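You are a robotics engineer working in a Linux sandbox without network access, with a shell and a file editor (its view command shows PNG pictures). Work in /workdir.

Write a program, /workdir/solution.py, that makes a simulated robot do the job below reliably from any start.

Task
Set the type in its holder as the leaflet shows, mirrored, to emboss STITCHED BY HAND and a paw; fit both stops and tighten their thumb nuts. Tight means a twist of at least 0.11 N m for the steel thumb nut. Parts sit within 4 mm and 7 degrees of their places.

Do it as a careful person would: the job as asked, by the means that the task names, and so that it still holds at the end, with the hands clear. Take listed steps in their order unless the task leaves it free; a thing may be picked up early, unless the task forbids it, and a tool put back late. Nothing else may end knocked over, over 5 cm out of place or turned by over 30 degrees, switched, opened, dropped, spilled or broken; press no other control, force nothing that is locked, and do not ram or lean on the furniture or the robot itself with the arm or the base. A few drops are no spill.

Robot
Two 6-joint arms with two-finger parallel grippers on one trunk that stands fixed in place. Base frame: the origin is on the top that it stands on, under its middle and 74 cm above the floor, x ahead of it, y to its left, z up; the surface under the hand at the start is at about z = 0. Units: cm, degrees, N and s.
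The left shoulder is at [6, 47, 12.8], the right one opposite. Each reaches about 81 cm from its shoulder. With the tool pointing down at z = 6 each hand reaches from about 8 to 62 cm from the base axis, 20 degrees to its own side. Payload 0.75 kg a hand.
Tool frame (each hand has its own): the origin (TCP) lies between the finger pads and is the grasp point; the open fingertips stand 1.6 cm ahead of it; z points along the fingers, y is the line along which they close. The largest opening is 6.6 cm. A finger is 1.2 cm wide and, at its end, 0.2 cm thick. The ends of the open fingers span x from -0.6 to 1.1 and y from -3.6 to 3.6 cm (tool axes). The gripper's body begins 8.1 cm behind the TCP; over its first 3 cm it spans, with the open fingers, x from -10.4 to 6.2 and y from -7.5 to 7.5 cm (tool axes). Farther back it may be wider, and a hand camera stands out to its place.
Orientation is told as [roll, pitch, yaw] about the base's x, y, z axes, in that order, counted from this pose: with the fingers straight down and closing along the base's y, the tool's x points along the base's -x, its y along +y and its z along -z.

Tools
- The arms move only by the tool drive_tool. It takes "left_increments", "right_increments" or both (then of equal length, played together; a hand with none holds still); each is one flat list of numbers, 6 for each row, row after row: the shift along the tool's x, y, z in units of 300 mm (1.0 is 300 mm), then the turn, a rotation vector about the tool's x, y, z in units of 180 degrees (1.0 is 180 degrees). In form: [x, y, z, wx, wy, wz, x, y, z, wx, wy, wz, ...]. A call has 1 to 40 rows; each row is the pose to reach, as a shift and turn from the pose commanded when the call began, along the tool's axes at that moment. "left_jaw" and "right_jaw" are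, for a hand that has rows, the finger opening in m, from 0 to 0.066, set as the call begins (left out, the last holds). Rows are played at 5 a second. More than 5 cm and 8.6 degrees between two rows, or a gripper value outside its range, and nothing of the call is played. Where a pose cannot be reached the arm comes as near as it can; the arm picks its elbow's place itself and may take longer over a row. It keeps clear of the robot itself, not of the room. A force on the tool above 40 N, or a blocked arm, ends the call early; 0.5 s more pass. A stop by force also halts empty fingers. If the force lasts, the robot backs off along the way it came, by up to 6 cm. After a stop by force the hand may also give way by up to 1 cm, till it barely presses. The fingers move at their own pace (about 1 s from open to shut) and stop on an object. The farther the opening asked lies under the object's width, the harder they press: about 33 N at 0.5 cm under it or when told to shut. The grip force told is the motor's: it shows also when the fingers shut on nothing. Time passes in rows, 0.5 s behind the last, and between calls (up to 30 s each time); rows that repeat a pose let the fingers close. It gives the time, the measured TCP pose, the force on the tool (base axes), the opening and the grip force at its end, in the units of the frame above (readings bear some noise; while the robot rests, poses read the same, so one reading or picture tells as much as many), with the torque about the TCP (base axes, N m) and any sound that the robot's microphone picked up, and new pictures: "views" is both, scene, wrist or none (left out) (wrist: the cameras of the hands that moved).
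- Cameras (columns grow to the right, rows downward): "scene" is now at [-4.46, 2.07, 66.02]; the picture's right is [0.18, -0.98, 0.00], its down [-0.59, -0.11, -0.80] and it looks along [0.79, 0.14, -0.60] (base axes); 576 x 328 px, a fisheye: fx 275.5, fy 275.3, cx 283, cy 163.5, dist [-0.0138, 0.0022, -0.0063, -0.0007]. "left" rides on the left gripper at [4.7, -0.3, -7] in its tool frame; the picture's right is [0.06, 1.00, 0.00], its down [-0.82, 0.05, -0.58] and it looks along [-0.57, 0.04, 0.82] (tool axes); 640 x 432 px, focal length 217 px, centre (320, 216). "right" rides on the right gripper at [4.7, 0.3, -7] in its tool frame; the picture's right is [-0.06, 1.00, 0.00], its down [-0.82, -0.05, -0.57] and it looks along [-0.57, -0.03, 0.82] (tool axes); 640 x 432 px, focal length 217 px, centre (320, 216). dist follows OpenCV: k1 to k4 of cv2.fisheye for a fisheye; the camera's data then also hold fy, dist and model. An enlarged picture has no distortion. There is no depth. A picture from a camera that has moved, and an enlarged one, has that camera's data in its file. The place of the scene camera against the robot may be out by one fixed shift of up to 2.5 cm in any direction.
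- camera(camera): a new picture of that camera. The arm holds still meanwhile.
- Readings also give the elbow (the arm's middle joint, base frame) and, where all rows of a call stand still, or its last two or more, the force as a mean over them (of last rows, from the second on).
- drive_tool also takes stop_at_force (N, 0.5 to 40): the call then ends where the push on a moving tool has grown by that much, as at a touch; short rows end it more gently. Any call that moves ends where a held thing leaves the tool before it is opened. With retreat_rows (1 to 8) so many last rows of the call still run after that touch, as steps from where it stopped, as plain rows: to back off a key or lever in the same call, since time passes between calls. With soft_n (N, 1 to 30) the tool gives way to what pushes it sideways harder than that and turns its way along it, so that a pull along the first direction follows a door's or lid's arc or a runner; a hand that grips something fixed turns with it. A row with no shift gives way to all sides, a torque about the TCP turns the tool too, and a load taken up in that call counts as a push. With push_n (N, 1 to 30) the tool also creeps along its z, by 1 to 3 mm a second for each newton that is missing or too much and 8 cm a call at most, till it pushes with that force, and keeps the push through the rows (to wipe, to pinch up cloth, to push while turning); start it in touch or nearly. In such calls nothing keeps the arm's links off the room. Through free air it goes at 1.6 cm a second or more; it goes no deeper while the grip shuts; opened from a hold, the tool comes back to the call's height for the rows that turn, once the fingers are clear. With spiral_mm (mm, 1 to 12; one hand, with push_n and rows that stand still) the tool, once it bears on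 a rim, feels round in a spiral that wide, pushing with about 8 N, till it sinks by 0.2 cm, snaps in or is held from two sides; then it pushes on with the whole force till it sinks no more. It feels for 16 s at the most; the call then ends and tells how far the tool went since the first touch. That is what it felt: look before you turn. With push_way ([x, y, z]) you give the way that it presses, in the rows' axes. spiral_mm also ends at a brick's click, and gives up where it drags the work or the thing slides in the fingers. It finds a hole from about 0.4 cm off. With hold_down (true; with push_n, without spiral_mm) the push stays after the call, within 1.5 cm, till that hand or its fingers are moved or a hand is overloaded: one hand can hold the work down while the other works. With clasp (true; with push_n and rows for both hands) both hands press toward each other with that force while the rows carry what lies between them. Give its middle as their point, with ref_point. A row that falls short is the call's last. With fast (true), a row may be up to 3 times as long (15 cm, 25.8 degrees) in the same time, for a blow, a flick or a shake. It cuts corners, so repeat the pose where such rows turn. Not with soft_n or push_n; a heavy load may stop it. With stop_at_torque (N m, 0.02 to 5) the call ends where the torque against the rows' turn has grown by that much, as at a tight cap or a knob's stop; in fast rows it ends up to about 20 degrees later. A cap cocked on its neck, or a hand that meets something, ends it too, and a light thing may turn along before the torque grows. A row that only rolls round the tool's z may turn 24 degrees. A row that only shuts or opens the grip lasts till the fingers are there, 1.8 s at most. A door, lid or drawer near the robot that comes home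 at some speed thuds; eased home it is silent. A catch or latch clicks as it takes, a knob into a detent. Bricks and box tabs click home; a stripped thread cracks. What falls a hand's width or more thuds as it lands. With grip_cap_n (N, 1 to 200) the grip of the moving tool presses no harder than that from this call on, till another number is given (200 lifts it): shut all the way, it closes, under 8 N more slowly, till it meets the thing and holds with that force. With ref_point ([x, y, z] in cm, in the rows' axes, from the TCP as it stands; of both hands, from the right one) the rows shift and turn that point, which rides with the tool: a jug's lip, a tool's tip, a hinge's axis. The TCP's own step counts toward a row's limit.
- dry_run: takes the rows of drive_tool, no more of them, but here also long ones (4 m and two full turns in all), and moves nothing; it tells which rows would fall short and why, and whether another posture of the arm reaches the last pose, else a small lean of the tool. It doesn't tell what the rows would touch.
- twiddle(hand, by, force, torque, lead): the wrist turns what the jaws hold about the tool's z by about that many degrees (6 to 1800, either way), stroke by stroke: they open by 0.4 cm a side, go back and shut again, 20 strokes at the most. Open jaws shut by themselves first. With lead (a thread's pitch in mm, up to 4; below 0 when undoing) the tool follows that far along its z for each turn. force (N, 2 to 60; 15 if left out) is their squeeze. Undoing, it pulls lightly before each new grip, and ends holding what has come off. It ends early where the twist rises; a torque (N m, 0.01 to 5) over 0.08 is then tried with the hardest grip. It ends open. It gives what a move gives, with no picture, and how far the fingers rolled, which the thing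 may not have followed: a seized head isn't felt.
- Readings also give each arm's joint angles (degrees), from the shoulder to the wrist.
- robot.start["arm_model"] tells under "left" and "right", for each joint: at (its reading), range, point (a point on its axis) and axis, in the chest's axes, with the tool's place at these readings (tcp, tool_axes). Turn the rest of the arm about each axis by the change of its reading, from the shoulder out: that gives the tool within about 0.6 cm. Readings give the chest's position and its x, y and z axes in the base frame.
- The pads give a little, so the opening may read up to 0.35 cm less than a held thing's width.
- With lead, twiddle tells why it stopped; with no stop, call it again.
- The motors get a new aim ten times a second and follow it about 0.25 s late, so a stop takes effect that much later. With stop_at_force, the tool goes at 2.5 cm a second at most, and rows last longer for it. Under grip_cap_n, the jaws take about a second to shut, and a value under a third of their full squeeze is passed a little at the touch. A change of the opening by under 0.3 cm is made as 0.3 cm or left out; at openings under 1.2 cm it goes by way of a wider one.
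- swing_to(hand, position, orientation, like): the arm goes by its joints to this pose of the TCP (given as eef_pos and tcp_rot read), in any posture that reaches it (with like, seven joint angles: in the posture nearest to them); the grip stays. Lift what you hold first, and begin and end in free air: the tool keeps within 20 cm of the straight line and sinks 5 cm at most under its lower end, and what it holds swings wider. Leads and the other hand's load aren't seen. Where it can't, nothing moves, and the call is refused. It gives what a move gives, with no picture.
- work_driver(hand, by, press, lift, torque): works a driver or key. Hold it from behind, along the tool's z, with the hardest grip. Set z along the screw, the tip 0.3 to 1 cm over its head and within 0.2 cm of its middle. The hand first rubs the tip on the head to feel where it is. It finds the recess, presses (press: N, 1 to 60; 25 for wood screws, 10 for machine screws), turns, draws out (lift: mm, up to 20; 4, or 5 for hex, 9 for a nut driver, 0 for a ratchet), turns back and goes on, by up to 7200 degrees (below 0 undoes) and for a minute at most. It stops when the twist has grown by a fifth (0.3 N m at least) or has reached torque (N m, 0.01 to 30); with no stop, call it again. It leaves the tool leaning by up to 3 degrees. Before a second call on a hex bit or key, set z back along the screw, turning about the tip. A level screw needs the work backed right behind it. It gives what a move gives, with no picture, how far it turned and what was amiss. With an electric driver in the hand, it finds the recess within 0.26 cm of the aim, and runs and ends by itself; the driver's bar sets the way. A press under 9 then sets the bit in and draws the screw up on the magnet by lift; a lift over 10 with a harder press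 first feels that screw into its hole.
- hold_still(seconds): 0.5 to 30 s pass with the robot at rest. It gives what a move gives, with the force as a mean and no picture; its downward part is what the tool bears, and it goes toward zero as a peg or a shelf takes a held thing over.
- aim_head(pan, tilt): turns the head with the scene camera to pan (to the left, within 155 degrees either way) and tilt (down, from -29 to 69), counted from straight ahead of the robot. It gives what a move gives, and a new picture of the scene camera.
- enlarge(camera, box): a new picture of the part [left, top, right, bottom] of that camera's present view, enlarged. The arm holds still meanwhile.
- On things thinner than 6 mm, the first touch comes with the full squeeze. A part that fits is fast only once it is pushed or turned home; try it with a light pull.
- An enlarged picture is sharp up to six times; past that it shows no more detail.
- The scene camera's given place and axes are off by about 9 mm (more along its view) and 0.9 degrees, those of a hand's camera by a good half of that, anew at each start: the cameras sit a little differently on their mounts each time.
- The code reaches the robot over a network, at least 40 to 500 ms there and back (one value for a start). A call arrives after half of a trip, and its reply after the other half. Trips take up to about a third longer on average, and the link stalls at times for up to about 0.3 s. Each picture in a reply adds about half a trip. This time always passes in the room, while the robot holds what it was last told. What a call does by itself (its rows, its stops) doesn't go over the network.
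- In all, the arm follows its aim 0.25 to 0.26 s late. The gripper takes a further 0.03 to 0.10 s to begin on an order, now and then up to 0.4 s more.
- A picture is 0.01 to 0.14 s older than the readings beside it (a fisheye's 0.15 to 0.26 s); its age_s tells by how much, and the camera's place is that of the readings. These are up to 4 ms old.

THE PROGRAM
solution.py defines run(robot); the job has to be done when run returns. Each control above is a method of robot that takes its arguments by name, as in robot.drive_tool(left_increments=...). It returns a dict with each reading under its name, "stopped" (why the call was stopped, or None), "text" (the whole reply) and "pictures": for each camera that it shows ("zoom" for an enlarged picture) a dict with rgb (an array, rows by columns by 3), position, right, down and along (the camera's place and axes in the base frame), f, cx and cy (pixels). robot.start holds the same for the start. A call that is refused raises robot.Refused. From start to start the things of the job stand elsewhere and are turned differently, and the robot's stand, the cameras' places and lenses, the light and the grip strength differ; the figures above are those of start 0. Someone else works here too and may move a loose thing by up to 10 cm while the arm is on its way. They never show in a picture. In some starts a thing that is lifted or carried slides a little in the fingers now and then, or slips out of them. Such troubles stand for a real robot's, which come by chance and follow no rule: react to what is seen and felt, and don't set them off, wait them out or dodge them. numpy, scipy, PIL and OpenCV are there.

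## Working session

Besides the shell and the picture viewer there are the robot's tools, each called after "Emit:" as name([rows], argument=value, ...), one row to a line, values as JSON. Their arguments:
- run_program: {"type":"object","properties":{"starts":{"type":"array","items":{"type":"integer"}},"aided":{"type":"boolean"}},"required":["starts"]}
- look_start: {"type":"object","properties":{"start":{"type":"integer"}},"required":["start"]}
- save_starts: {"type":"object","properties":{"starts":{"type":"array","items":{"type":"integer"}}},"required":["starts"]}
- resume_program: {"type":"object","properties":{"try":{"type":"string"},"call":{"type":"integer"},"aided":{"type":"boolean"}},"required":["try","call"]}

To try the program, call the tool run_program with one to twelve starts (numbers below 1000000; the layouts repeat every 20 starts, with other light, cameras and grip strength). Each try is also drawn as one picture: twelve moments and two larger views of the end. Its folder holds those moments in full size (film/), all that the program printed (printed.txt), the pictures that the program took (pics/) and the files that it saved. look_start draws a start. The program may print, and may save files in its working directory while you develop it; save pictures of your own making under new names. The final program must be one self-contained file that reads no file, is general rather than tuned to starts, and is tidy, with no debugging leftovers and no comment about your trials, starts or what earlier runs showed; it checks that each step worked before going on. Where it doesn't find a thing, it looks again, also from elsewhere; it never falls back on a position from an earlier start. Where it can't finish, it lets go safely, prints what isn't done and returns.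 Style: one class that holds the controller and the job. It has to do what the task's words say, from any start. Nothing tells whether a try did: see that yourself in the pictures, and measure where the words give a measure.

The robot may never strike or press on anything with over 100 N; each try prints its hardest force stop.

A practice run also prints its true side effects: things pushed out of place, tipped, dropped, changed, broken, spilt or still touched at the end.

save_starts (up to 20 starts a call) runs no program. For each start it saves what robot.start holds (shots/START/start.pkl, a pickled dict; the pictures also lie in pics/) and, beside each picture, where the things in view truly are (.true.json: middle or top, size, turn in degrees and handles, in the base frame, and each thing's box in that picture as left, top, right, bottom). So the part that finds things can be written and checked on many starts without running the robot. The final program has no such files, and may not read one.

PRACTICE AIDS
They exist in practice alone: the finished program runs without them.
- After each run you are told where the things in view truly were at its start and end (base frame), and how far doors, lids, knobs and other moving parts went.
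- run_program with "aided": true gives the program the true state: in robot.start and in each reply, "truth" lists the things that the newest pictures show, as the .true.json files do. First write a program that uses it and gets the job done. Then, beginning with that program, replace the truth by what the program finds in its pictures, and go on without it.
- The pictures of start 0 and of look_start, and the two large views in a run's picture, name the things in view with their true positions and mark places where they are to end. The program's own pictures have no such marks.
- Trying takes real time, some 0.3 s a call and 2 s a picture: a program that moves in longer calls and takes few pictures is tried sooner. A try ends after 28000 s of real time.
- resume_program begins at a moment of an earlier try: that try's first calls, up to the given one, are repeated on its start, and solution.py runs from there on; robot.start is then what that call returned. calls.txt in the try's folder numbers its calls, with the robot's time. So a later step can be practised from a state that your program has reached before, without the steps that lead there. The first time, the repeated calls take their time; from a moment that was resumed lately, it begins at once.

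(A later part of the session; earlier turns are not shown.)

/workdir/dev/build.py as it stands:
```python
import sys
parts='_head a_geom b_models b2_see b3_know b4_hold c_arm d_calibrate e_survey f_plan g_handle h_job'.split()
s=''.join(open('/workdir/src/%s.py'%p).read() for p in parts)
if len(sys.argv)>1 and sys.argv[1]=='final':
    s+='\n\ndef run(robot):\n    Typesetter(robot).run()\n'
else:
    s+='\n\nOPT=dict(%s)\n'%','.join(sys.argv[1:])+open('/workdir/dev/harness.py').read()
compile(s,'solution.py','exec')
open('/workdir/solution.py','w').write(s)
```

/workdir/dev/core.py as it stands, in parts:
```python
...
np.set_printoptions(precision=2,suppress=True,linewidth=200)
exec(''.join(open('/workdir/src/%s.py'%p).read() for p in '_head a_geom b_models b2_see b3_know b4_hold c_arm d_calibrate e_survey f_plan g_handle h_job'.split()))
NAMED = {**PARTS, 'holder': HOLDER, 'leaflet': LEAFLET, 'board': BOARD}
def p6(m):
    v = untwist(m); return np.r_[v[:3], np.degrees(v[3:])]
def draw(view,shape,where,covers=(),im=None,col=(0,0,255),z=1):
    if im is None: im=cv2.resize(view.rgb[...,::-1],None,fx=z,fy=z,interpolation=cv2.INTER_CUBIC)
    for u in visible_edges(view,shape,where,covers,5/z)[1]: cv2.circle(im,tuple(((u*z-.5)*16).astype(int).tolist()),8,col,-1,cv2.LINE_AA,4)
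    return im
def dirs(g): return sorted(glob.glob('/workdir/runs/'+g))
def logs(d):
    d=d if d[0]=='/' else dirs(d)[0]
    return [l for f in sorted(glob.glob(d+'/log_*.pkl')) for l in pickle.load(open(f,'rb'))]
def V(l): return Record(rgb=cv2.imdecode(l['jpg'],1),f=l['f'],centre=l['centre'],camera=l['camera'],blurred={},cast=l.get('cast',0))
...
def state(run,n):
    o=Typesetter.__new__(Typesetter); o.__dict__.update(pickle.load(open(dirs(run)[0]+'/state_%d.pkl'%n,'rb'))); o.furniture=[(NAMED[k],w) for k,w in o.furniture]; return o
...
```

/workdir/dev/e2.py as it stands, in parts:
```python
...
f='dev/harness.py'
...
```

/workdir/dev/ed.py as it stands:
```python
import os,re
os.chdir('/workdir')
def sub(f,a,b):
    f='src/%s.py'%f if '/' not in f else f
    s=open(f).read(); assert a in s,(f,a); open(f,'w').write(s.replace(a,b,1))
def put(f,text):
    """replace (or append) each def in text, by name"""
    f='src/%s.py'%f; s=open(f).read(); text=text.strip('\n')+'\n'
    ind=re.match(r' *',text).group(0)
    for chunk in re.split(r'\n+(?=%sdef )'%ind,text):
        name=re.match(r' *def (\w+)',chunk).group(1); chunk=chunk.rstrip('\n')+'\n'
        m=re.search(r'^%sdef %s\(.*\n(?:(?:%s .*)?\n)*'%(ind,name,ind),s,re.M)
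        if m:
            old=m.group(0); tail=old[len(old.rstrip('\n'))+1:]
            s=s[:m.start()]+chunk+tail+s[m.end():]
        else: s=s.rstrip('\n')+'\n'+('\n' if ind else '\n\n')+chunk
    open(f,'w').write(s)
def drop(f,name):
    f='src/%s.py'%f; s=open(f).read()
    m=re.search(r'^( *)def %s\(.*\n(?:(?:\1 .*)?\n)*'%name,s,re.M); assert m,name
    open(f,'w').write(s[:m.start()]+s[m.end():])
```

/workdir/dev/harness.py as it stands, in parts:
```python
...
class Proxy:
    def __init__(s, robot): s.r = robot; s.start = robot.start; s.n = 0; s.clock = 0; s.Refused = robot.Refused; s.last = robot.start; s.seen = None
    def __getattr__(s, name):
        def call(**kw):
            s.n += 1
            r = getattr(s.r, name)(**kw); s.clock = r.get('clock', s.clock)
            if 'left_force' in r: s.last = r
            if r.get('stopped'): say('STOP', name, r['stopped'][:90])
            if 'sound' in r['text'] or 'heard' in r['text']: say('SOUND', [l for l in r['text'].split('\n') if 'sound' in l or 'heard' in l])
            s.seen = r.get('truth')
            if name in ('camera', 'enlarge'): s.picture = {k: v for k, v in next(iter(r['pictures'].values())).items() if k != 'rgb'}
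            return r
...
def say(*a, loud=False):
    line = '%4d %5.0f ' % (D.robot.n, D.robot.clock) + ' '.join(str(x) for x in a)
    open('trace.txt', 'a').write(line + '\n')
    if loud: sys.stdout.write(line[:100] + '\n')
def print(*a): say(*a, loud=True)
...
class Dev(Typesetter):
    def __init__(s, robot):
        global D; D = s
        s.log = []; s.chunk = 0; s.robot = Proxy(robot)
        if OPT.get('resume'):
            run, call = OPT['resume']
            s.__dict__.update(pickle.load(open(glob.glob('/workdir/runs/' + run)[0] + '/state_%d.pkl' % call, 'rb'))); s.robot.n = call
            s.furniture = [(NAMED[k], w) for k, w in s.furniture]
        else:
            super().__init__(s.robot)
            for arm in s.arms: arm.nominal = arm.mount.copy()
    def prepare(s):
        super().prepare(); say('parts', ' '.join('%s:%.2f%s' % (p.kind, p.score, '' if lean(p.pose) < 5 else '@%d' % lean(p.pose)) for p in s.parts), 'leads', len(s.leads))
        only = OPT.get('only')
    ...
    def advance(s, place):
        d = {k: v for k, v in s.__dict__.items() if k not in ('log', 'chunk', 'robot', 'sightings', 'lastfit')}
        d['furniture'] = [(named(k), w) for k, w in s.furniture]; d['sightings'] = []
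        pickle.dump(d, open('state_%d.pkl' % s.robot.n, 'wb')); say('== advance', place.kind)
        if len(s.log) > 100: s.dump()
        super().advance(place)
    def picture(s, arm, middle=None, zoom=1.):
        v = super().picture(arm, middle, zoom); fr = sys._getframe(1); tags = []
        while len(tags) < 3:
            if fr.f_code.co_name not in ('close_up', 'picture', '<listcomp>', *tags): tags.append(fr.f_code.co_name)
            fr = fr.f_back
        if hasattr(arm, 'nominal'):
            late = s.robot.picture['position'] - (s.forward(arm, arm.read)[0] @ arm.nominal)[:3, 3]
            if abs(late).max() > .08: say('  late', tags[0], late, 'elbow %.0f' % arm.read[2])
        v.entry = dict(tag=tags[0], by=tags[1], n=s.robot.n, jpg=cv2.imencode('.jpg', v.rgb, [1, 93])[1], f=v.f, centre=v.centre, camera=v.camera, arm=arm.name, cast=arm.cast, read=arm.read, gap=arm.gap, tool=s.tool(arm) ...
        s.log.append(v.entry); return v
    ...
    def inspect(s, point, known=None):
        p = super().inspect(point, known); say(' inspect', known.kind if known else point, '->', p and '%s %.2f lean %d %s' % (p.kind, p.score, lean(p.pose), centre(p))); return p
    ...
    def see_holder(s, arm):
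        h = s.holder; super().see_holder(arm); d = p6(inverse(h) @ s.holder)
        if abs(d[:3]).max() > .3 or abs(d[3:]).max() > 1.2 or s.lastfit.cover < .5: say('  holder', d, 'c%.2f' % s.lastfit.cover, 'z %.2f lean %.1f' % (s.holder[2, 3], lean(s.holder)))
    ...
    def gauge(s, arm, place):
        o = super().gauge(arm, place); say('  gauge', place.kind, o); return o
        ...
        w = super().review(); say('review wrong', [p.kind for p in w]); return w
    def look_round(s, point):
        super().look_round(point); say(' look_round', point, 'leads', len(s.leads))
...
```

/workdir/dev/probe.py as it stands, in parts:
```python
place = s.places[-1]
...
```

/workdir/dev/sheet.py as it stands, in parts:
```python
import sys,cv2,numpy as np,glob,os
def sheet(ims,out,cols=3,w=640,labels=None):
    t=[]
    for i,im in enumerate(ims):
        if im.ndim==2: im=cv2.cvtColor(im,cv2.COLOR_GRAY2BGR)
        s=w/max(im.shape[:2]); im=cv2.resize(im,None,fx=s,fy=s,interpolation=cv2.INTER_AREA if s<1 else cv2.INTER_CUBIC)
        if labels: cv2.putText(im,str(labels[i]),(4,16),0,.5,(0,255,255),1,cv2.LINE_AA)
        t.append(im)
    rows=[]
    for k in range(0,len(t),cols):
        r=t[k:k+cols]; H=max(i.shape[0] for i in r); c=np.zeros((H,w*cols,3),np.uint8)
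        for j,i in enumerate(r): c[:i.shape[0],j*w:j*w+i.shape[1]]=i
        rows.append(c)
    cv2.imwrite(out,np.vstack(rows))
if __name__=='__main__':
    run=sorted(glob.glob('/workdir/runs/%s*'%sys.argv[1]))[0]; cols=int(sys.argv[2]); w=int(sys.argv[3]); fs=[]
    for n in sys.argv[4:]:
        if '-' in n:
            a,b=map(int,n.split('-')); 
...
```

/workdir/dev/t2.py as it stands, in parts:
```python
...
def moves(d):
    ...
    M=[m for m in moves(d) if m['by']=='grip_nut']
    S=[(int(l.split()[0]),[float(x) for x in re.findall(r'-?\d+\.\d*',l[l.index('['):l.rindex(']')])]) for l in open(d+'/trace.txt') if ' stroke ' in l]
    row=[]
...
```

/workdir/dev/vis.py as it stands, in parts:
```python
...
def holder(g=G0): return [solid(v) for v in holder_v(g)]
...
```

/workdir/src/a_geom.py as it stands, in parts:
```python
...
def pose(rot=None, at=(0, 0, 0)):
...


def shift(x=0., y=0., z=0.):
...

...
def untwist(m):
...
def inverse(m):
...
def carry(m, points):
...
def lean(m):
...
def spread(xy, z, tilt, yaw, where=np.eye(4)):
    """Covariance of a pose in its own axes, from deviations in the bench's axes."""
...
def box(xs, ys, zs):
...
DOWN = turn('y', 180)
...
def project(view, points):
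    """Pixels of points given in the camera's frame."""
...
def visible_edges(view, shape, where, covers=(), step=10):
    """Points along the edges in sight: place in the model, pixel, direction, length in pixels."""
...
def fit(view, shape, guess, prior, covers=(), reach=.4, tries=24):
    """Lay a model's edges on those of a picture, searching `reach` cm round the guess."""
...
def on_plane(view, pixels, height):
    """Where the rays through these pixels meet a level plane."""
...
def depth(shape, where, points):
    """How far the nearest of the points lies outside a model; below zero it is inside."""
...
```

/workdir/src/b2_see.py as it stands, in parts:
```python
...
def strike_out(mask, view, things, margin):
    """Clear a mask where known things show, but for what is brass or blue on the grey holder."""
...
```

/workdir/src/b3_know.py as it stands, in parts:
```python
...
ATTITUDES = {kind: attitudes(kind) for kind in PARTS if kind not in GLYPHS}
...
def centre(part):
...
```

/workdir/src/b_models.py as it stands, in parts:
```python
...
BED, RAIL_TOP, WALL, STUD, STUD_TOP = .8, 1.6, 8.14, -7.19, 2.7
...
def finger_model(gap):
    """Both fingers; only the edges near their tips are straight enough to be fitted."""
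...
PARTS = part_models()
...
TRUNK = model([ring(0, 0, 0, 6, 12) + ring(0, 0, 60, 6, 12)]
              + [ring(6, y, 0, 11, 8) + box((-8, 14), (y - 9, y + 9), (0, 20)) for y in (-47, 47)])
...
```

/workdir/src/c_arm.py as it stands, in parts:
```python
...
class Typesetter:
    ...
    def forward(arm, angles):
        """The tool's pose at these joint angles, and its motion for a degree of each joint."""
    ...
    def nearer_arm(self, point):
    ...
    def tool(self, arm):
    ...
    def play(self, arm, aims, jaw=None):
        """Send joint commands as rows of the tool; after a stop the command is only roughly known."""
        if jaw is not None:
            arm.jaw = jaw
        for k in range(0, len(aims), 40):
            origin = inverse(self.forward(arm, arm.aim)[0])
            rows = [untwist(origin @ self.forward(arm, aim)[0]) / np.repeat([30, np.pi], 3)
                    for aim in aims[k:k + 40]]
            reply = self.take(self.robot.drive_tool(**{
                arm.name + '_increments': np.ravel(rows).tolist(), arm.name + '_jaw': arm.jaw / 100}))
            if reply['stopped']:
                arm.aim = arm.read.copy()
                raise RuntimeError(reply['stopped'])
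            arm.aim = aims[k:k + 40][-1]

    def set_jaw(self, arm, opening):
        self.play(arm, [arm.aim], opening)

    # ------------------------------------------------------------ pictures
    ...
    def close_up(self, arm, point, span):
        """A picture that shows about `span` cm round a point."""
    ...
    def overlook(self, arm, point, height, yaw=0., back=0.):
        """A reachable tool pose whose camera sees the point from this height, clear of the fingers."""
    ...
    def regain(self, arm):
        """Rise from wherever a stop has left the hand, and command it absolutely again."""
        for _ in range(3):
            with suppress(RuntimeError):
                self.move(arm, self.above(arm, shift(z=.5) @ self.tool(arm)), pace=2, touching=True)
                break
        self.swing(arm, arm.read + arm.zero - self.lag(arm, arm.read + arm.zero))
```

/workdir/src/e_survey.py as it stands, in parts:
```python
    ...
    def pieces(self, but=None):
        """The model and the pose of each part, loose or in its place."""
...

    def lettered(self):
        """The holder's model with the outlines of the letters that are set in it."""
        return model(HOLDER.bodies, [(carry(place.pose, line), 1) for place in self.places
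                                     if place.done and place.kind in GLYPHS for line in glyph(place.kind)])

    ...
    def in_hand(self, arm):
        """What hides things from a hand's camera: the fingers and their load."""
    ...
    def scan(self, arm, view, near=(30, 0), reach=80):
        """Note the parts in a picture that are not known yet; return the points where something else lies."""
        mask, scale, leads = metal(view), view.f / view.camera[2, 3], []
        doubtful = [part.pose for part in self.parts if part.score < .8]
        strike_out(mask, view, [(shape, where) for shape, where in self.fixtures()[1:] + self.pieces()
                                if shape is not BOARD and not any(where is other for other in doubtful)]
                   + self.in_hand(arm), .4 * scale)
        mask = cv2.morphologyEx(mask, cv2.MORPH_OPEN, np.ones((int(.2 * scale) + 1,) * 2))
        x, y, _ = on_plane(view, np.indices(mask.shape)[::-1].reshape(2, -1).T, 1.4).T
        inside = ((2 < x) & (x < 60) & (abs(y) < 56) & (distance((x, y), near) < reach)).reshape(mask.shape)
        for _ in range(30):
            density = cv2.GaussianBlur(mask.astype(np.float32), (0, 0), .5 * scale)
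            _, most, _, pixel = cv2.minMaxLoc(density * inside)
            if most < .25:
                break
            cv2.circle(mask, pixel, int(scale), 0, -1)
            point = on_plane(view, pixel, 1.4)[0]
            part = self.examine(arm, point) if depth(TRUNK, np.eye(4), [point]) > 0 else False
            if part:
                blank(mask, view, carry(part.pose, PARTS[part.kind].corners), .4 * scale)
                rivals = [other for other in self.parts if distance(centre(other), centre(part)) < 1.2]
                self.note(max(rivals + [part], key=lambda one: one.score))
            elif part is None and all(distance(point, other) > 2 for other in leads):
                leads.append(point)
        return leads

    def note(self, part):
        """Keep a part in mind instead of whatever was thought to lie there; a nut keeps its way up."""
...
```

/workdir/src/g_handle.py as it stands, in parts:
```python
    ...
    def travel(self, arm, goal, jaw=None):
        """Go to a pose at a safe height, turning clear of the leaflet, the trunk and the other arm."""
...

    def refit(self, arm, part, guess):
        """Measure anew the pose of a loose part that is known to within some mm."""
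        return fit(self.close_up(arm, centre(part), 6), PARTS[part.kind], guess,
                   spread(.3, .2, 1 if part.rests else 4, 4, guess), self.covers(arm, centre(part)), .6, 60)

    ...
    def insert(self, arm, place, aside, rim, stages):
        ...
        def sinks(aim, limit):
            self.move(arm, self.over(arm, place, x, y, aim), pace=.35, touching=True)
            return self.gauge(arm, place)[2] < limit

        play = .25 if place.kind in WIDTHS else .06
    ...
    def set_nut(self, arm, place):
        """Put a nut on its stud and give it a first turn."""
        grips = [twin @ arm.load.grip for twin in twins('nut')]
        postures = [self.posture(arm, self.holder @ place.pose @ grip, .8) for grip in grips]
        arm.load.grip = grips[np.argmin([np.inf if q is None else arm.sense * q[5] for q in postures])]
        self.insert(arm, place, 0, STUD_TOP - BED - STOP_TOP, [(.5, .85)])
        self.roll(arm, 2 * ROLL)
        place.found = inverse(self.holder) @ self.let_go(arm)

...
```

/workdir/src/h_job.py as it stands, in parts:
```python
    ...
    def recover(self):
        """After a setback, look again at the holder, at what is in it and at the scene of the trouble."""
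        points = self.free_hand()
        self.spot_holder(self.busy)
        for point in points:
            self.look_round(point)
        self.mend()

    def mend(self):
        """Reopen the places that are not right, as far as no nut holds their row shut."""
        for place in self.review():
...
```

View /workdir/tmp/a.png

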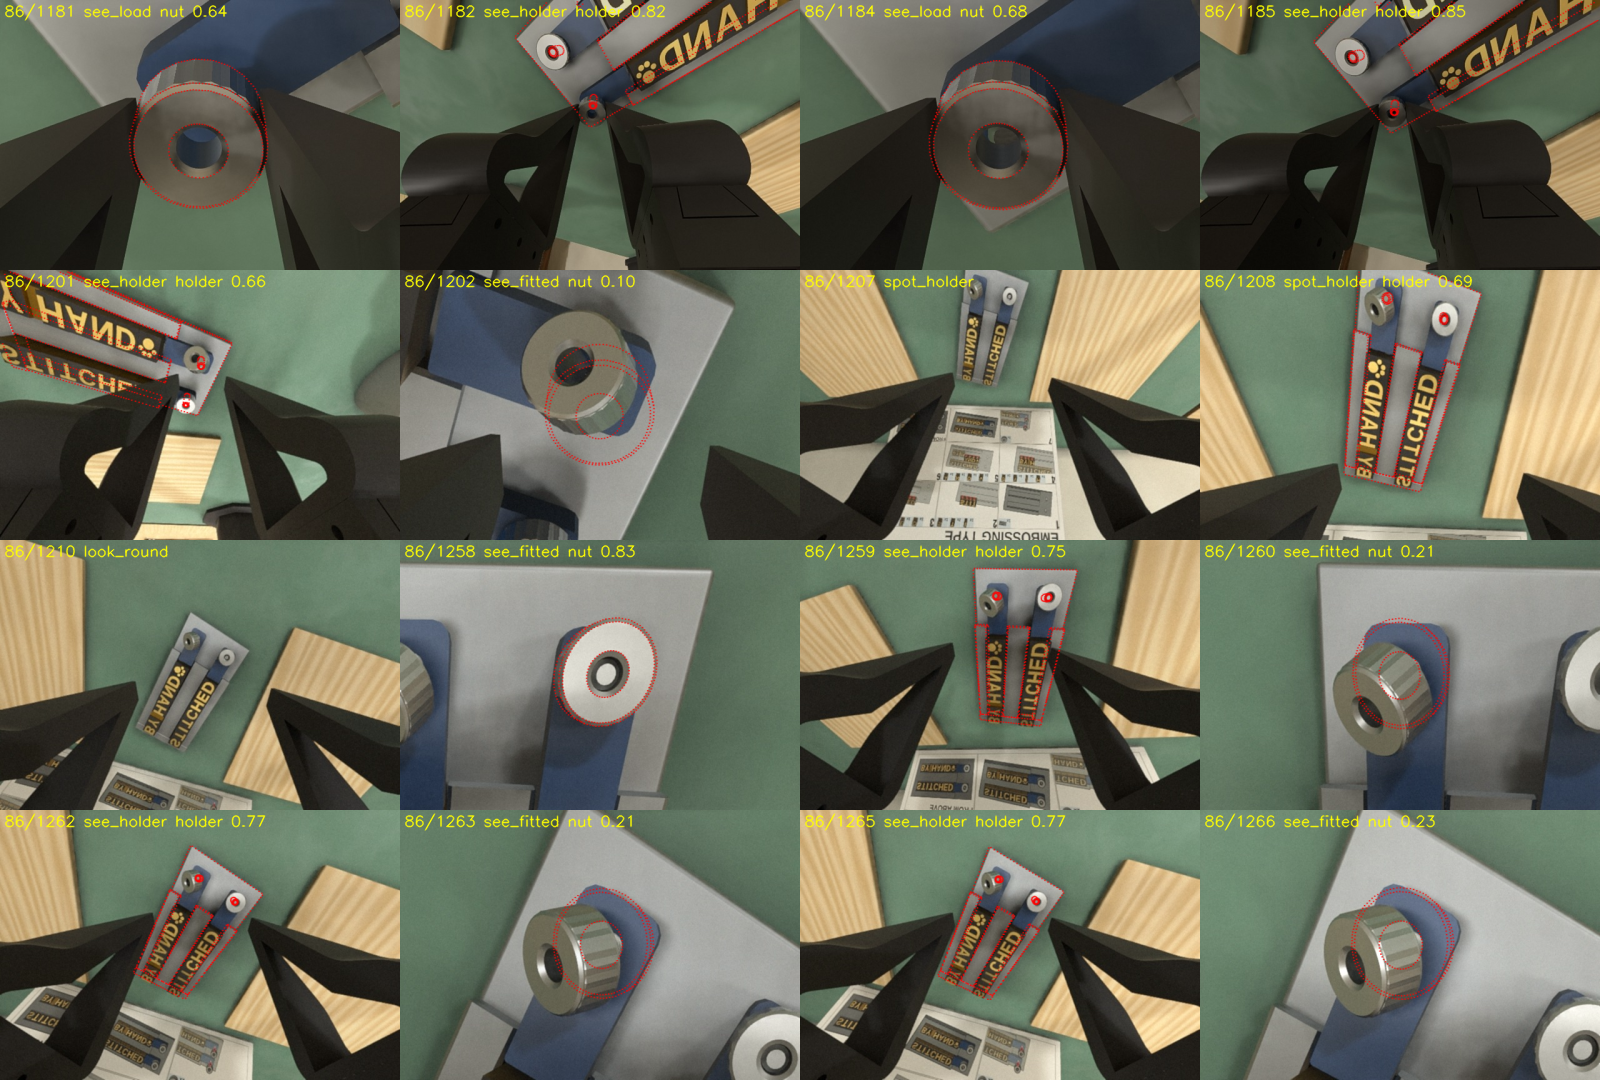

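```bash
cd /workdir && cat > dev/t4.py <<'E'
from core import *
import re
for kind in ('nut','stop'):
  out=[]
  for d in dirs('02[12]_*'):
    L=[l for l in open(d+'/trace.txt') if 'gauge' in l or '== advance' in l or 'Setback' in l]
    for a,b in zip(L,L[1:]):
        if 'gauge '+kind in a and 'gauge' not in b:
            v=[float(x) for x in re.findall(r'-?\d+\.\d*',a[a.index('['):])]
            out.append('%d,%d,%d%s'%(*[round(100*x) for x in v],'!' if 'Setback' in b else ''))
  print(kind,' '.join(out))
o=state('022_start86',1778); arm=o.busy; print(arm.name,arm.aim,arm.read,o.leads[-1])
def play(arm,aims,jaw=None):
    last=arm.aim
    for a in aims[:6]:
        r=untwist(inverse(o.forward(arm,last)[0])@o.forward(arm,a)[0]); print(a,np.linalg.norm(r[:3]).round(2),np.degrees(np.linalg.norm(r[3:])).round(1)); last=a
    raise SystemExit
o.play=play
print(p6(o.tool(arm)@DOWN)); o.inspect(o.leads[-1])
E
python dev/t4.py; echo; cat runs/022_*/trace.txt | grep ' late ' | awk '{print $4}' | sort | uniq -c; cat runs/022_*/trace.txt | grep ' late ' | python -c "
import sys,re,numpy as np
v=np.array([[float(x) for x in re.findall(r'-?\d+\.\d*',l[l.index('['):l.index(']')])]+[float(l.split()[-1])] for l in sys.stdin])
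m=abs(v[:,:3]).max(1); print(len(v),np.percentile(m,[50,90,99,100])); print(v[np.argsort(-m)[:10]])"
```

```text
nut 3,-2,59 1,-1,58 11,-7,77 5,3,59 -5,1,58 -5,0,56 -4,3,61 -3,3,66 -8,11,73 -1,-5,79 0,-3,65 3,1,56 -4,-1,63 -4,-2,72 -2,-5,67 -5,-1,62 -6,0,57 -3,1,75 -2,-1,62 -1,-2,54 -10,11,74 -1,-2,58 -3,1,62 0,2,54 -1,2,57 0,-3,53 -6,2,64 -5,0,57 -6,5,62 -4,3,60 -5,4,65 -5,0,60 -3,-1,61 -5,-3,59 5,27,83 -6,-1,58 -6,-1,61 -3,-1,60 -5,3,64 -6,-2,63 -5,1,64 -4,-1,62 1,3,69 -3,-3,72 2,-4,65 -5,-3,72 -2,-2,58 -5,0,62 -4,5,65
stop -12,3,22 -8,-1,7 1,-3,20 1,3,22 -9,-3,13 5,3,9 -6,9,14 -3,-1,13 -17,-2,32 -5,5,19 -3,6,20 3,-5,16 -6,-8,34 2,-4,13 -27,-6,33 -8,-1,40 -6,0,7 -3,-6,27 4,1,41! -2,-5,13 -16,6,24 -14,-4,23 -4,2,11 -3,-9,14 2,7,31 -11,3,39 -9,1,21 -2,-7,24 3,7,9 -15,-9,22 -14,-3,20 4,-6,14 -16,-4,18 0,1,14 2,7,16 1,3,20 -10,6,8 -1,-5,12 -14,-5,17 2,2,14 -1,-5,15 -8,2,16 -1,6,19 -3,-2,23 -15,-8,24 -10,1,19 -7,5,33 -12,3,12 0,9,19

     68 calibrate_joints
     16 calibrate_mount
    267 examine
     40 find_face
    189 inspect
      6 look_round
     43 prepare
    271 refit
    622 see_fitted
   1654 see_holder
   1348 see_load
     33 spot_holder
     39 survey
4596 [0.13 0.18 0.24 0.58]
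[[-2.8e-01 -2.0e-02 -5.8e-01  6.4e+01]
 [ 8.0e-02  1.0e-01 -5.1e-01  6.9e+01]
 [-2.1e-01  2.2e-01 -5.1e-01  6.4e+01]
 [ 9.0e-02  1.6e-01  4.2e-01  3.4e+01]
 [-1.5e-01  2.6e-01 -4.2e-01  7.3e+01]
 [ 1.1e-01 -1.0e-02  3.1e-01  4.1e+01]
 [-3.0e-01  1.3e-01 -1.0e-02  4.0e+01]
 [ 7.0e-02  2.8e-01  2.0e-02  4.7e+01]
 [ 2.0e-02 -9.0e-02 -2.7e-01  7.3e+01]
 [-2.7e-01 -0.0e+00 -5.0e-02  8.7e+01]]Traceback (most recent call last):
  File "/workdir/dev/t4.py", line 12, in <module>
    o=state('022_start86',1778); arm=o.busy; print(arm.name,arm.aim,arm.read,o.leads[-1])
                                                                             ~~~~~~~^^^^
IndexError: list index out of range
```

```bash
cd /workdir && cat > dev/t4.py <<'E'
from core import *
import re
for d in dirs('022_*'):
    L=logs(d); by={l['n']:l for l in L}; V_={'left':[],'right':[]}
    for line in open(d+'/trace.txt'):
        if ' late ' in line:
            l=by.get(int(line.split()[0]))
            if l: V_[l['arm']].append([float(x) for x in re.findall(r'-?\d+\.\d*',line[line.index('['):line.index(']')])])
    print(d[-2:],*['%s %d/%d %s sd %s'%(k,len(v),sum(l['arm']==k for l in L),np.mean(v,0),np.std(v,0)) for k,v in V_.items() if v])
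o=state('022_start86',1778); arm=o.busy; print(arm.name,arm.aim,arm.read)
def play(arm,aims,jaw=None):
    last=arm.aim
    for a in aims[:6]:
        r=untwist(inverse(o.forward(arm,last)[0])@o.forward(arm,a)[0]); print(a,np.linalg.norm(r[:3]).round(2),np.degrees(np.linalg.norm(r[3:])).round(1)); last=a
    raise SystemExit
o.play=play
print(p6(o.tool(arm)@DOWN)); o.advance(o.places[-1])
E
python dev/t4.py; grep -E 'late|gauge' runs/022_start92/trace.txt | sed -n 200,225p
```

```text
70 left 224/555 [-0.1  -0.    0.02] sd [0.1  0.07 0.05] right 35/124 [-0.03  0.07  0.  ] sd [0.1  0.06 0.06]
82 left 313/407 [ 0.11  0.06 -0.01] sd [0.1  0.11 0.07] right 105/168 [ 0.15 -0.08 -0.02] sd [0.1  0.08 0.05]
84 left 210/279 [ 0.07 -0.09 -0.03] sd [0.06 0.07 0.06] right 322/400 [-0.04 -0.04 -0.  ] sd [0.1  0.09 0.04]
85 left 253/324 [-0.03  0.07 -0.01] sd [0.08 0.12 0.06] right 202/269 [0.07 0.1  0.02] sd [0.05 0.07 0.06]
86 left 294/551 [-0.04 -0.07  0.  ] sd [0.09 0.07 0.06] right 261/426 [-0.06  0.07  0.02] sd [0.1  0.06 0.05]
87 left 144/213 [ 0.1  -0.03 -0.01] sd [0.06 0.12 0.04] right 268/393 [ 0.   -0.12 -0.01] sd [0.08 0.05 0.03]
89 left 178/355 [-0.02  0.04 -0.  ] sd [0.07 0.1  0.08] right 216/351 [0.04 0.09 0.01] sd [0.07 0.09 0.06]
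92 left 112/240 [ 0.11 -0.    0.  ] sd [0.04 0.05 0.03] right 206/338 [ 0.04 -0.07 -0.02] sd [0.04 0.06 0.05]
94 left 107/215 [ 0.07 -0.07 -0.01] sd [0.04 0.05 0.05] right 157/453 [-0.   -0.07 -0.03] sd [0.05 0.06 0.06]
95 left 94/216 [ 0.04 -0.12 -0.03] sd [0.04 0.08 0.05] right 201/470 [-0.11 -0.07 -0.  ] sd [0.05 0.05 0.04]
98 left 145/355 [-0.07 -0.02  0.03] sd [0.08 0.08 0.06] right 161/306 [-0.03  0.08 -0.03] sd [0.11 0.12 0.06]
99 left 199/316 [-0.02  0.11 -0.03] sd [0.05 0.09 0.06] right 189/261 [0.1  0.13 0.01] sd [0.06 0.07 0.06]
left [-101.94    6.2   127.13   -1.3    99.87  -32.7 ] [-11.74 -14.   138.89   5.22  83.86  10.38]
[19.89 47.6   8.89 -8.11 28.45 21.67]
[-89.9    3.26 128.47  -0.4   97.99 -26.7 ] 3.43 9.4
[-77.87   0.32 129.81   0.5   96.11 -20.7 ] 3.4 9.0
[-65.83  -2.62 131.16   1.4   94.22 -14.7 ] 3.37 8.7
[-53.8   -5.56 132.5    2.3   92.34  -8.7 ] 3.35 8.3
[-41.76  -8.5  133.84   3.2   90.46  -2.7 ] 3.33 8.0
[-29.73 -11.44 135.18   4.1   88.57   3.29] 3.31 7.6
 581   721   late see_holder [ 0.02 -0.14 -0.02] elbow 85
 581   721   gauge Y [-0.46 -0.05  1.41]
 583   723   late see_load [ 0.01 -0.11 -0.04] elbow 86
 584   723   late see_holder [ 0.01 -0.11 -0.04] elbow 86
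 584   723   gauge Y [-0.56  0.02  0.05]
 586   725   late see_load [ 0.03 -0.11 -0.01] elbow 87
 587   725   late see_holder [ 0.03 -0.11 -0.01] elbow 87
 587   725   gauge Y [-0.06 -0.    0.08]
 590   728   late see_holder [ 0.03 -0.1   0.01] elbow 84
 591   728   late see_fitted [ 0.03 -0.09  0.06] elbow 84
 594   737   late examine [ 0.12 -0.09  0.02] elbow 88
 595   737   late inspect [ 0.14 -0.1   0.03] elbow 88
 596   737   late inspect [ 0.14 -0.1   0.03] elbow 88
 599   750   late refit [ 0.09  0.07 -0.06] elbow 70
 605   756   late see_load [0.11 0.07 0.01] elbow 68
 618   777   late refit [ 0.02 -0.12 -0.11] elbow 53
 623   782   late see_load [ 0.   -0.13  0.01] elbow 49
 625   784   late see_load [-0.02 -0.09 -0.04] elbow 79
 626   784   late see_holder [-0.02 -0.09 -0.05] elbow 79
 626   784   gauge space [-0.46 -0.04  3.02]
 628   785   late see_load [ 0.01 -0.09 -0.06] elbow 79
 629   785   late see_holder [-0.   -0.09 -0.07] elbow 79
 629   785   gauge space [-0.45  0.01  2.65]
 631   787   late see_load [ 0.02 -0.1  -0.05] elbow 81
 632   787   late see_holder [ 0.02 -0.1  -0.08] elbow 81
 632   787   gauge space [-0.5   0.03  1.45]
```

```bash
cd /workdir/dev && cat > /tmp/e3.py <<'E'
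from ed import *
put('b3_know','''
def nut_by_edges(view, point, covers):
    """The likeliest pose of a nut near a point, judged by edges alone; the covers are left out."""
    shape, local = PARTS['nut'], carry(inverse(view.camera), point)
    middle, scale = project(view, local), view.f / local[2]
    down, right = np.gradient(cv2.GaussianBlur(np.log(view.rgb[..., 1] + 25.), (0, 0), 1))
    ridges = cv2.GaussianBlur(np.dstack([down ** 2 - right ** 2, -2 * down * right])
                              / (down ** 2 + right ** 2 + .02 ** 2)[..., None], (0, 0), .04 * scale)
    mask = cv2.circle(np.zeros(down.shape, np.uint8), middle.astype(int).tolist(), int(6 * scale), 1, -1)
    strike_out(mask, view, covers, .3 * scale)
    reach, guesses = int(2.2 * scale), []
    for rot in np.vstack(ATTITUDES['nut'])[::3]:
        where = pose(rot, point - rot @ shape.middle)
        _, pixels, along, _ = visible_edges(view, shape, where, step=3)
        kernel, (x, y) = np.zeros((2 * reach + 1, 2 * reach + 1, 2)), along.T
        column, row = np.round(pixels - middle + reach).astype(int).T
        kernel[row, column] = np.c_[x * x - y * y, 2 * x * y] / np.sqrt(len(pixels))
        match = sum(cv2.filter2D(ridges[..., k], -1, kernel[..., k]) for k in (0, 1))
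        _, score, _, pixel = cv2.minMaxLoc(match, mask)
        guesses.append((score, shift(*on_plane(view, pixel, point[2])[0] - point) @ where))
    guesses.sort(key=lambda guess: -guess[0])
    return max((fit(view, shape, where, spread(.3, .7, 12, 12, where), covers, .4, 60)
                for _, where in guesses[:20]), key=lambda found: found.cover)
''')
E
PYTHONPATH=. python /tmp/e3.py; cd ..; cat > dev/t4.py <<'E'
from core import *
ims=[]
def test(run,l,x,show):
    ns=sorted(int(f.split('_')[-1][:-4]) for f in glob.glob(dirs(run)[0]+'/state_*.pkl'))
    o=state(run,max(n for n in ns if n<=l['n'])); o.holder=l['holder']; v=V(l)
    cov=[(finger_model(l['gap']),l['tool'])]+[(PARTS['nut'],o.holder@p.pose) for p in o.places[-2:] if p.done]
    point=carry(o.holder,(x,0,2.2)); px=project(v,carry(inverse(v.camera),point))
    if not (60<px[0]<580 and 50<px[1]<380): return
    t=time.time(); f=nut_by_edges(v,point,cov)
    print(run[-2:],l['n'],l['tag'],x,'%.2f'%f.cover,f.count,carry(inverse(o.holder)@f.pose,PARTS['nut'].middle),round(lean(f.pose)),'%.1fs'%(time.time()-t))
    if show: ims.append(draw(v,PARTS['nut'],f.pose))
L=logs('022_start86')
for l in L:
    if l['n'] in (1208,1259,1262,1265,1210,1257,1315,1362): test('022_start86',l,-6,1)
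for run in ('022_start84','022_start94','022_start70'):
    L=[l for l in logs(run) if l['tag']=='see_holder' and l['load'] is None and 800<l['n']<1150]
    for l in L[::7][:3]:
        for x in (-6,3): test(run,l,x,0)
cv2.imwrite('tmp/a.png',np.vstack([np.hstack([cv2.resize(i,(480,324)) for i in (ims+ims[:1]*8)[k:k+3]]) for k in (0,3)]))
E
python dev/t4.py
```

```text
86 1208 spot_holder -6 0.74 89 [-3.62 -3.82  1.92] 80 3.7s
86 1210 look_round -6 0.81 91 [-3.49 -3.72  2.19] 96 3.0s
86 1257 see_holder -6 0.72 87 [-0.16 -2.39  1.89] 62 3.3s
86 1259 see_holder -6 0.72 87 [-0.14 -2.39  1.87] 62 3.1s
86 1262 see_holder -6 0.74 87 [-0.07 -2.48  1.96] 62 3.6s
86 1265 see_holder -6 0.75 87 [-0.09 -2.36  1.9 ] 63 4.1s
86 1315 spot_holder -6 0.67 56 [-3.68 -3.88  2.66] 83 4.6s
86 1362 see_holder -6 0.64 87 [-1.95  2.56  1.63] 60 3.2s
84 806 see_holder -6 0.77 77 [-2.66 -3.9   2.14] 88 3.3s
84 806 see_holder 3 0.71 54 [ 4.04 -2.27  2.94] 97 3.5s
84 842 see_holder -6 0.62 86 [-2.65  2.28  2.37] 25 3.7s
84 842 see_holder 3 0.70 65 [ 5.06 -2.27  2.43] 84 3.1s
84 893 see_holder -6 0.75 90 [-1.79 -3.75  2.2 ] 82 2.9s
84 893 see_holder 3 0.78 90 [ 3.87 -2.23  2.37] 92 3.2s
94 805 see_holder -6 0.71 89 [-1.96 -3.88  2.11] 85 3.0s
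94 805 see_holder 3 0.68 91 [ 3.56 -2.05  1.8 ] 95 3.3s
94 972 see_holder 3 0.70 50 [ 3.76 -2.27  2.45] 75 3.3s
94 991 see_holder -6 0.61 86 [-1.41 -2.04  1.96] 11 4.2s
94 991 see_holder 3 0.69 89 [ 7.38 -2.16  2.15] 81 3.9s
70 808 see_holder -6 0.72 91 [-1.6   2.29  2.11] 56 2.9s
70 808 see_holder 3 0.71 90 [-2.23 -3.61  2.52] 83 3.5s
70 823 see_holder -6 0.75 90 [-2.97 -3.59  2.49] 77 3.1s
70 823 see_holder 3 0.68 39 [5.5  3.67 2.38] 79 2.9s
70 889 see_holder -6 0.61 87 [-1.24 -2.01  2.02] 29 3.4s
70 889 see_holder 3 0.79 72 [ 4.89 -2.19  2.57] 86 3.8s
```

```bash
cd /workdir && cat > dev/t4.py <<'E'
from core import *
ims=[]
def test(run,l,show):
    ns=sorted(int(f.split('_')[-1][:-4]) for f in glob.glob(dirs(run)[0]+'/state_*.pkl'))
    o=state(run,max(n for n in ns if n<=l['n'])); o.holder=l['holder']; v=V(l)
    cov=[(finger_model(l['gap']),l['tool'])]+[(PARTS['nut'],o.holder@p.pose) for p in o.places[-2:] if p.done]
    point=on_plane(v,(320,216),2.2)[0]
    t=time.time(); f=nut_by_edges(v,point,cov)
    print(run[-2:],l['n'],l['fits'][0][0],'%.2f'%f.cover,f.count,carry(inverse(o.holder)@f.pose,PARTS['nut'].middle),round(lean(f.pose)),'%.1fs'%(time.time()-t),flush=True)
    if show: ims.append(draw(v,PARTS['nut'],f.pose))
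L=logs('022_start86')
for l in L:
    if l['n'] in (1202,1260,1263,1266,1361,1472): test('022_start86',l,1)
for run in ('022_start84','022_start94','022_start70'):
    L=[l for l in logs(run) if l['tag']=='see_fitted' and l['fits'][0][0]!='nut' and 800<l['n']]
    for l in L[::9][:5]: test(run,l,0)
cv2.imwrite('tmp/a.png',np.vstack([np.hstack([cv2.resize(i,(480,324)) for i in (ims+ims[:1]*8)[k:k+3]]) for k in (0,3)]))
E
python dev/t4.py
```

```text
86 1202 nut 0.66 150 [-6.64 -2.59  2.79] 42 5.1s
86 1260 nut 0.75 129 [-6.65 -2.56  2.84] 43 4.3s
86 1263 nut 0.76 133 [-6.62 -2.6   2.84] 43 4.4s
86 1266 nut 0.77 132 [-6.63 -2.57  2.86] 43 4.3s
86 1361 stop 0.75 113 [-6.65 -2.55  2.87] 43 3.4s
86 1472 stop 0.71 119 [-6.62 -2.6   2.89] 43 3.3s
84 807 A 0.89 88 [1.76 1.4  2.3 ] 73 5.5s
84 851 B 0.70 74 [ 8.79 -3.68  1.91] 91 4.0s
84 998 T 0.78 91 [8.78 0.66 1.77] 91 3.9s
84 1021 space 0.73 140 [ 4.04 -2.26  3.16] 71 4.0s
84 1540 T 0.80 116 [8.78 0.56 1.81] 92 4.1s
94 806 H 0.81 92 [4.75 1.39 2.44] 75 3.9s
94 978 C 0.80 47 [-2.49  0.66  2.11] 90 4.0s
94 1001 N 0.80 86 [ 5.04 -2.16  2.3 ] 93 3.9s
94 1599 C 0.48 63 [-1.79  2.05  2.17] 73 4.0s
94 1622 N 0.55 90 [ 3.52 -2.69  0.83] 90 4.2s
70 809 S 0.61 82 [8.72 3.4  1.79] 91 3.7s
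70 828 Y 0.62 106 [ 7.38 -4.74  2.49] 71 3.5s
70 933 I 0.60 129 [3.8  2.01 2.8 ] 107 3.9s
70 952 H 0.56 84 [ 5.16 -2.53  0.23] 81 3.5s
70 1106 I 0.61 130 [3.81 2.   2.83] 107 4.1s
```

View /workdir/tmp/a.png

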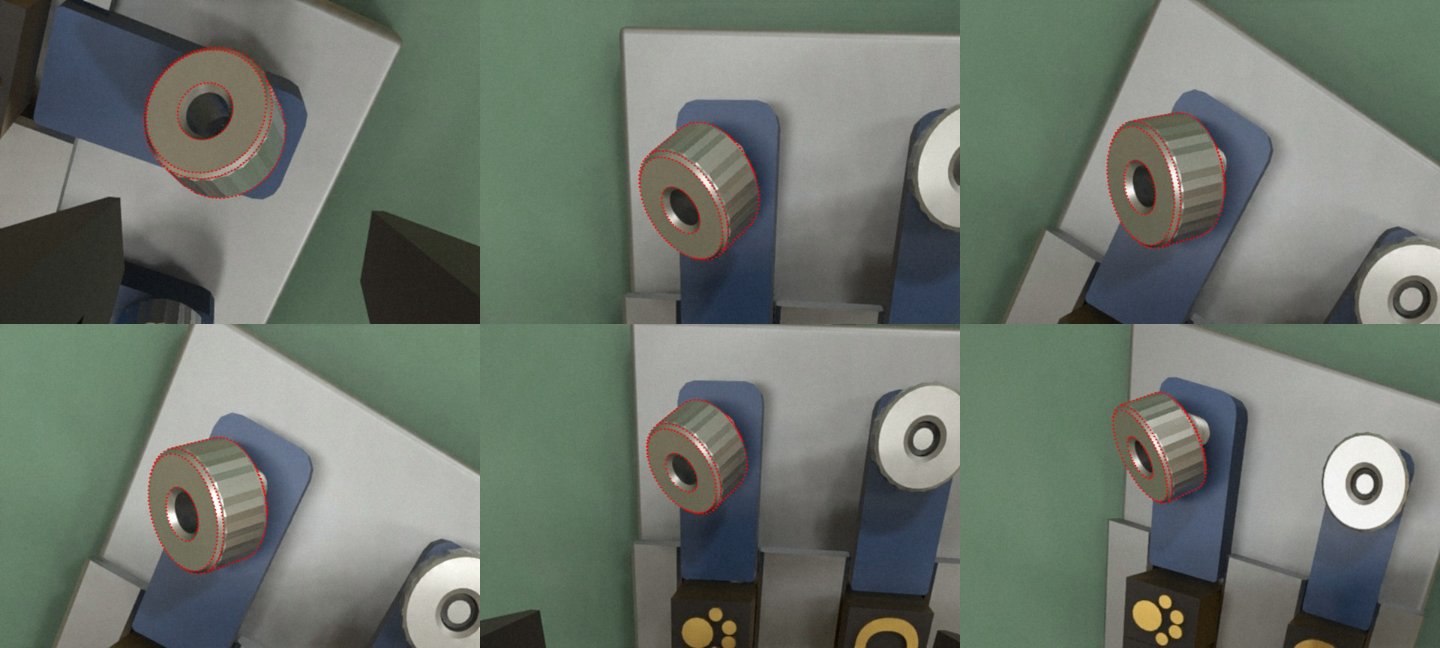

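```bash
cd /workdir/dev && cat > /tmp/e3.py <<'E'
from ed import *
put('b3_know','''
def nut_by_edges(view, point, covers):
    """The fit of a nut that shows its bore near a point, judged by edges alone; None if there is none."""
    def facing(where):
        return abs((inverse(view.camera) @ where)[:3, 2] @ local) > .45 * np.linalg.norm(local)

    shape, local = PARTS['nut'], carry(inverse(view.camera), point)
    middle, scale = project(view, local), view.f / local[2]
    down, right = np.gradient(cv2.GaussianBlur(np.log(view.rgb[..., 1] + np.float32(25)), (0, 0), 1))
    ridges = cv2.GaussianBlur(np.dstack([down ** 2 - right ** 2, -2 * down * right])
                              / (down ** 2 + right ** 2 + .02 ** 2)[..., None], (0, 0), .04 * scale)
    mask = np.ones(down.shape, np.uint8)
    strike_out(mask, view, covers, .3 * scale)
    reach, guesses = int(2.2 * scale), []
    for where in filter(facing, (pose(rot, point - rot @ shape.middle)
                                 for rot in np.vstack(ATTITUDES['nut'])[::3])):
        _, pixels, along, _ = visible_edges(view, shape, where, step=3)
        kernel, (x, y) = np.zeros((2 * reach + 1, 2 * reach + 1, 2), np.float32), along.T
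        column, row = np.round(pixels - middle + reach).astype(int).T
        kernel[row, column] = np.c_[x * x - y * y, 2 * x * y] / np.sqrt(len(pixels))
        match = sum(cv2.filter2D(ridges[..., k], -1, kernel[..., k]) for k in (0, 1))
        _, score, _, pixel = cv2.minMaxLoc(match, mask)
        guesses.append((-score, shift(*on_plane(view, pixel, point[2])[0] - point) @ where))
    fits = [fit(view, shape, where, spread(.3, .7, 12, 12, where), covers, .4, 60)
            for _, where in sorted(guesses, key=lambda guess: guess[0])[:20]]
    return max((found for found in fits if facing(found.pose) and found.cover > .6),
               key=lambda found: found.cover, default=None)
''')
E
PYTHONPATH=. python /tmp/e3.py; cd ..; cat > dev/t4.py <<'E'
from core import *
def test(run,l):
    ns=sorted(int(f.split('_')[-1][:-4]) for f in glob.glob(dirs(run)[0]+'/state_*.pkl'))
    o=state(run,max(n for n in ns if n<=l['n'])); o.holder=l['holder']; v=V(l)
    cov=[(finger_model(l['gap']),l['tool'])]+[(PARTS['nut'],o.holder@p.pose) for p in o.places[-2:] if p.found is not None and (p.done or '86' not in run)]
    point=on_plane(v,(320,216),2.2)[0]
    t=time.time(); f=nut_by_edges(v,point,cov)
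    if f: print('\n',run[-2:],l['n'],l['fits'][0][0],'%.2f'%f.cover,f.count,carry(inverse(o.holder)@f.pose,PARTS['nut'].middle),round(lean(f.pose)),'%.1fs'%(time.time()-t),end=' ',flush=True)
    else: print(l['fits'][0][0],end=' ')
L=logs('022_start86')
for l in L:
    if l['n'] in (1202,1260,1263,1266,1361,1472): test('022_start86',l)
for run in ('022_start84','022_start94','022_start70','022_start89','022_start95','022_start99'):
    L=[l for l in logs(run) if l['tag']=='see_fitted' and l['fits'][0][0]!='nut' and 800<l['n']]
    for l in [l for l in L if l['fits'][0][0]!='stop'][::7][:5]+[l for l in L if l['fits'][0][0]=='stop'][:5]: test(run,l)
E
python dev/t4.py
```

```text
 86 1202 nut 0.66 150 [-6.64 -2.59  2.79] 42 2.9s 
 86 1260 nut 0.75 129 [-6.65 -2.56  2.84] 43 2.8s 
 86 1263 nut 0.76 133 [-6.62 -2.6   2.84] 43 3.0s 
 86 1266 nut 0.77 132 [-6.63 -2.57  2.86] 43 3.1s 
 86 1361 stop 0.75 113 [-6.65 -2.55  2.87] 43 2.3s stop A E N C H stop stop stop stop H I Y S D stop stop stop stop S D D H A stop stop stop stop stop A T space T B stop stop stop stop stop S D D H A stop stop stop stop S E N stop stop stop stop 
```

```bash
cd /workdir/dev && cat > /tmp/e3.py <<'E'
from ed import *
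sub('g_handle','''    def refit(self''','''    def search_holder(self):
        """Look over the holder from three sides for a stray nut, whose steel does not stand out there."""
        middle = carry(self.holder, (-3, 0, 2))
        for arm, back in ((self.nearer_arm(middle), 2), *product(self.arms, [12])):
            self.travel(arm, self.overlook(arm, middle, 16, self.random.uniform(-20, 20), back), 6.6)
            self.see_holder(arm)
            for point in carry(self.holder, box((STUD, -2, 2.5, 7), (2.2, -2.2), (2.4,))):
                found = nut_by_edges(self.close_up(arm, point, 7), point, self.in_hand(arm) + self.nuts())
                if found is not None:
                    self.note(Record(kind='nut', pose=found.pose, rests=False, score=found.cover))
                    return

    def refit(self''')
sub('e_survey','''    def lettered(self''','''    def nuts(self):
        return [(shape, where) for shape, where in self.pieces() if shape is PARTS['nut']]

    def lettered(self''')
sub('e_survey','depth(TRUNK, np.eye(4), [point]) > 0','depth(TRUNK, np.eye(4), [point]) > 3')
sub('h_job','''            self.look_round(point)
        self.mend()
''','''            self.look_round(point)
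        self.mend()
        if self.places[-3].done and len(self.nuts()) < 2:
            self.search_holder()
''')
sub('g_handle','''            return self.gauge(arm, place)[2] < limit
''','''            off = self.gauge(arm, place)
            return off[2] < limit and (place.kind != 'nut' or np.hypot(*off[:2]) < .18)
''')
sub('g_handle','[(.5, .85)]','[(.5, .81)]')
sub('c_arm','''            if reply['stopped']:
                arm.aim = arm.read.copy()
                raise RuntimeError(reply['stopped'])
            arm.aim = aims[k:k + 40][-1]
''','''            arm.aim = aims[k:k + 40][-1]
            if reply['stopped'] or np.abs(arm.aim - arm.read)[:5].max() > 12:
                arm.aim = arm.read.copy()
                raise RuntimeError(reply['stopped'] or 'the %s arm does not follow' % arm.name)
''')
sub('c_arm','with suppress(RuntimeError):','with suppress(RuntimeError, self.robot.Refused):')
s=open('dev/harness.py').read()
a=s.index("        if hasattr(arm, 'nominal'):"); b=s.index("        v.entry = dict(")
s=s[:a]+s[b:]
s=s.replace("""        else:
            super().__init__(s.robot)
            for arm in s.arms: arm.nominal = arm.mount.copy()
""","        else: super().__init__(s.robot)\n")
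s=''.join(l for l in s.splitlines(True) if "if name in ('camera', 'enlarge')" not in l)
s=s.replace("    def look_round(s","    def search_holder(s):\n        super().search_holder(); say('search_holder', [(centre(p), round(lean(p.pose))) for p in s.parts])\n    def look_round(s")
open('dev/harness.py','w').write(s)
E
PYTHONPATH=. python /tmp/e3.py; cd ..; cat > dev/t4.py <<'E'
from core import *
from t2 import moves
print(np.max([abs(m['aim']-m['last']) for d in dirs('022_*') if d[-2:]!='86' for m in moves(d)],0))
E
python dev/t4.py; python dev/build.py "resume=('022_start86',1188)"
```

```text
[1.53 5.24 3.36 2.31 1.99 2.14]
```

Emit:
resume_program(try="022_start86", call=1188, aided=true)

```text
start 86: the program ran to its end; ended at 2242 s after 446 calls; force stops 0; side effects: none; picture: runs/023_start86/film.png
truly, at the start (base frame, cm): type holder middle [31.4, 0.8, 1.4], turned -13.0 degrees; letter s block middle [40.1, -15.0, 2.0], turned -61.0 degrees; letter t block middle [38.1, 16.3, 2.0], turned -94.0 degrees; letter i block middle [27.1, -26.9, 2.0], turned 158.0 degrees; letter t block middle [36.7, 36.9, 2.0], turned 122.0 degrees; letter c block middle [41.1, 12.1, 2.0], turned 130.0 degrees; letter h block middle [41.2, -25.9, 2.0], turned -34.0 degrees; letter e block middle [31.6, 32.7, 2.0], turned 163.0 degrees; letter d block middle [41.0, -38.5, 2.0], turned 110.0 degrees; letter b block middle [31.5, -32.1, 2.0], turned 125.0 degrees; letter y block middle [39.4, 32.7, 2.0], turned 11.0 degrees; space block middle [33.7, 12.4, 1.7], turned -132.0 degrees; letter h block middle [36.2, -42.5, 1.0], turned -172.0 degrees; letter a block middle [35.9, -36.1, 2.0], turned 140.0 degrees; letter n block middle [38.3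, 26.9, 2.0], turned -176.0 degrees; letter d block middle [32.7, -15.6, 2.0], turned 137.0 degrees
truly, at the end (base frame, cm): type holder middle [31.2, 1.3, 1.4], turned -15.0 degrees; letter s block middle [38.9, 1.6, 2.0], turned -15.0 degrees; letter t block middle [35.0, 2.6, 2.0], turned -15.0 degrees; letter i block middle [36.2, 2.3, 2.0], turned 166.0 degrees; letter t block middle [37.5, 2.0, 2.0], turned -14.0 degrees; letter c block middle [33.5, 3.0, 2.0], turned -15.0 degrees; letter h block middle [32.0, 3.4, 2.0], turned -15.0 degrees; letter e block middle [30.5, 3.8, 2.0], turned -15.0 degrees; letter d block middle [29.0, 4.2, 2.0], turned -15.0 degrees; letter b block middle [37.9, -2.6, 2.0], turned -15.0 degrees; letter y block middle [36.4, -2.3, 2.0], turned -15.0 degrees; space block middle [35.3, -2.0, 1.7], turned 165.0 degrees; letter h block middle [34.2, -1.7, 2.0], turned -15.0 degrees; letter a block middle [32.6, -1.3, 2.0], turned -15.0 degrees; letter n block middle [31.1, -0.9, 2.0], turned 165.0 degrees; letter d block middle [29.5, -0.5, 2.0], turned -15.0 degrees
1299  1823 Setback: the nut is not to be seen on its stud
1634  2242 The type is set and both nuts are tight.
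1634  2242 real 645 cpu 30 done 20 twist 0.18 0.19
```

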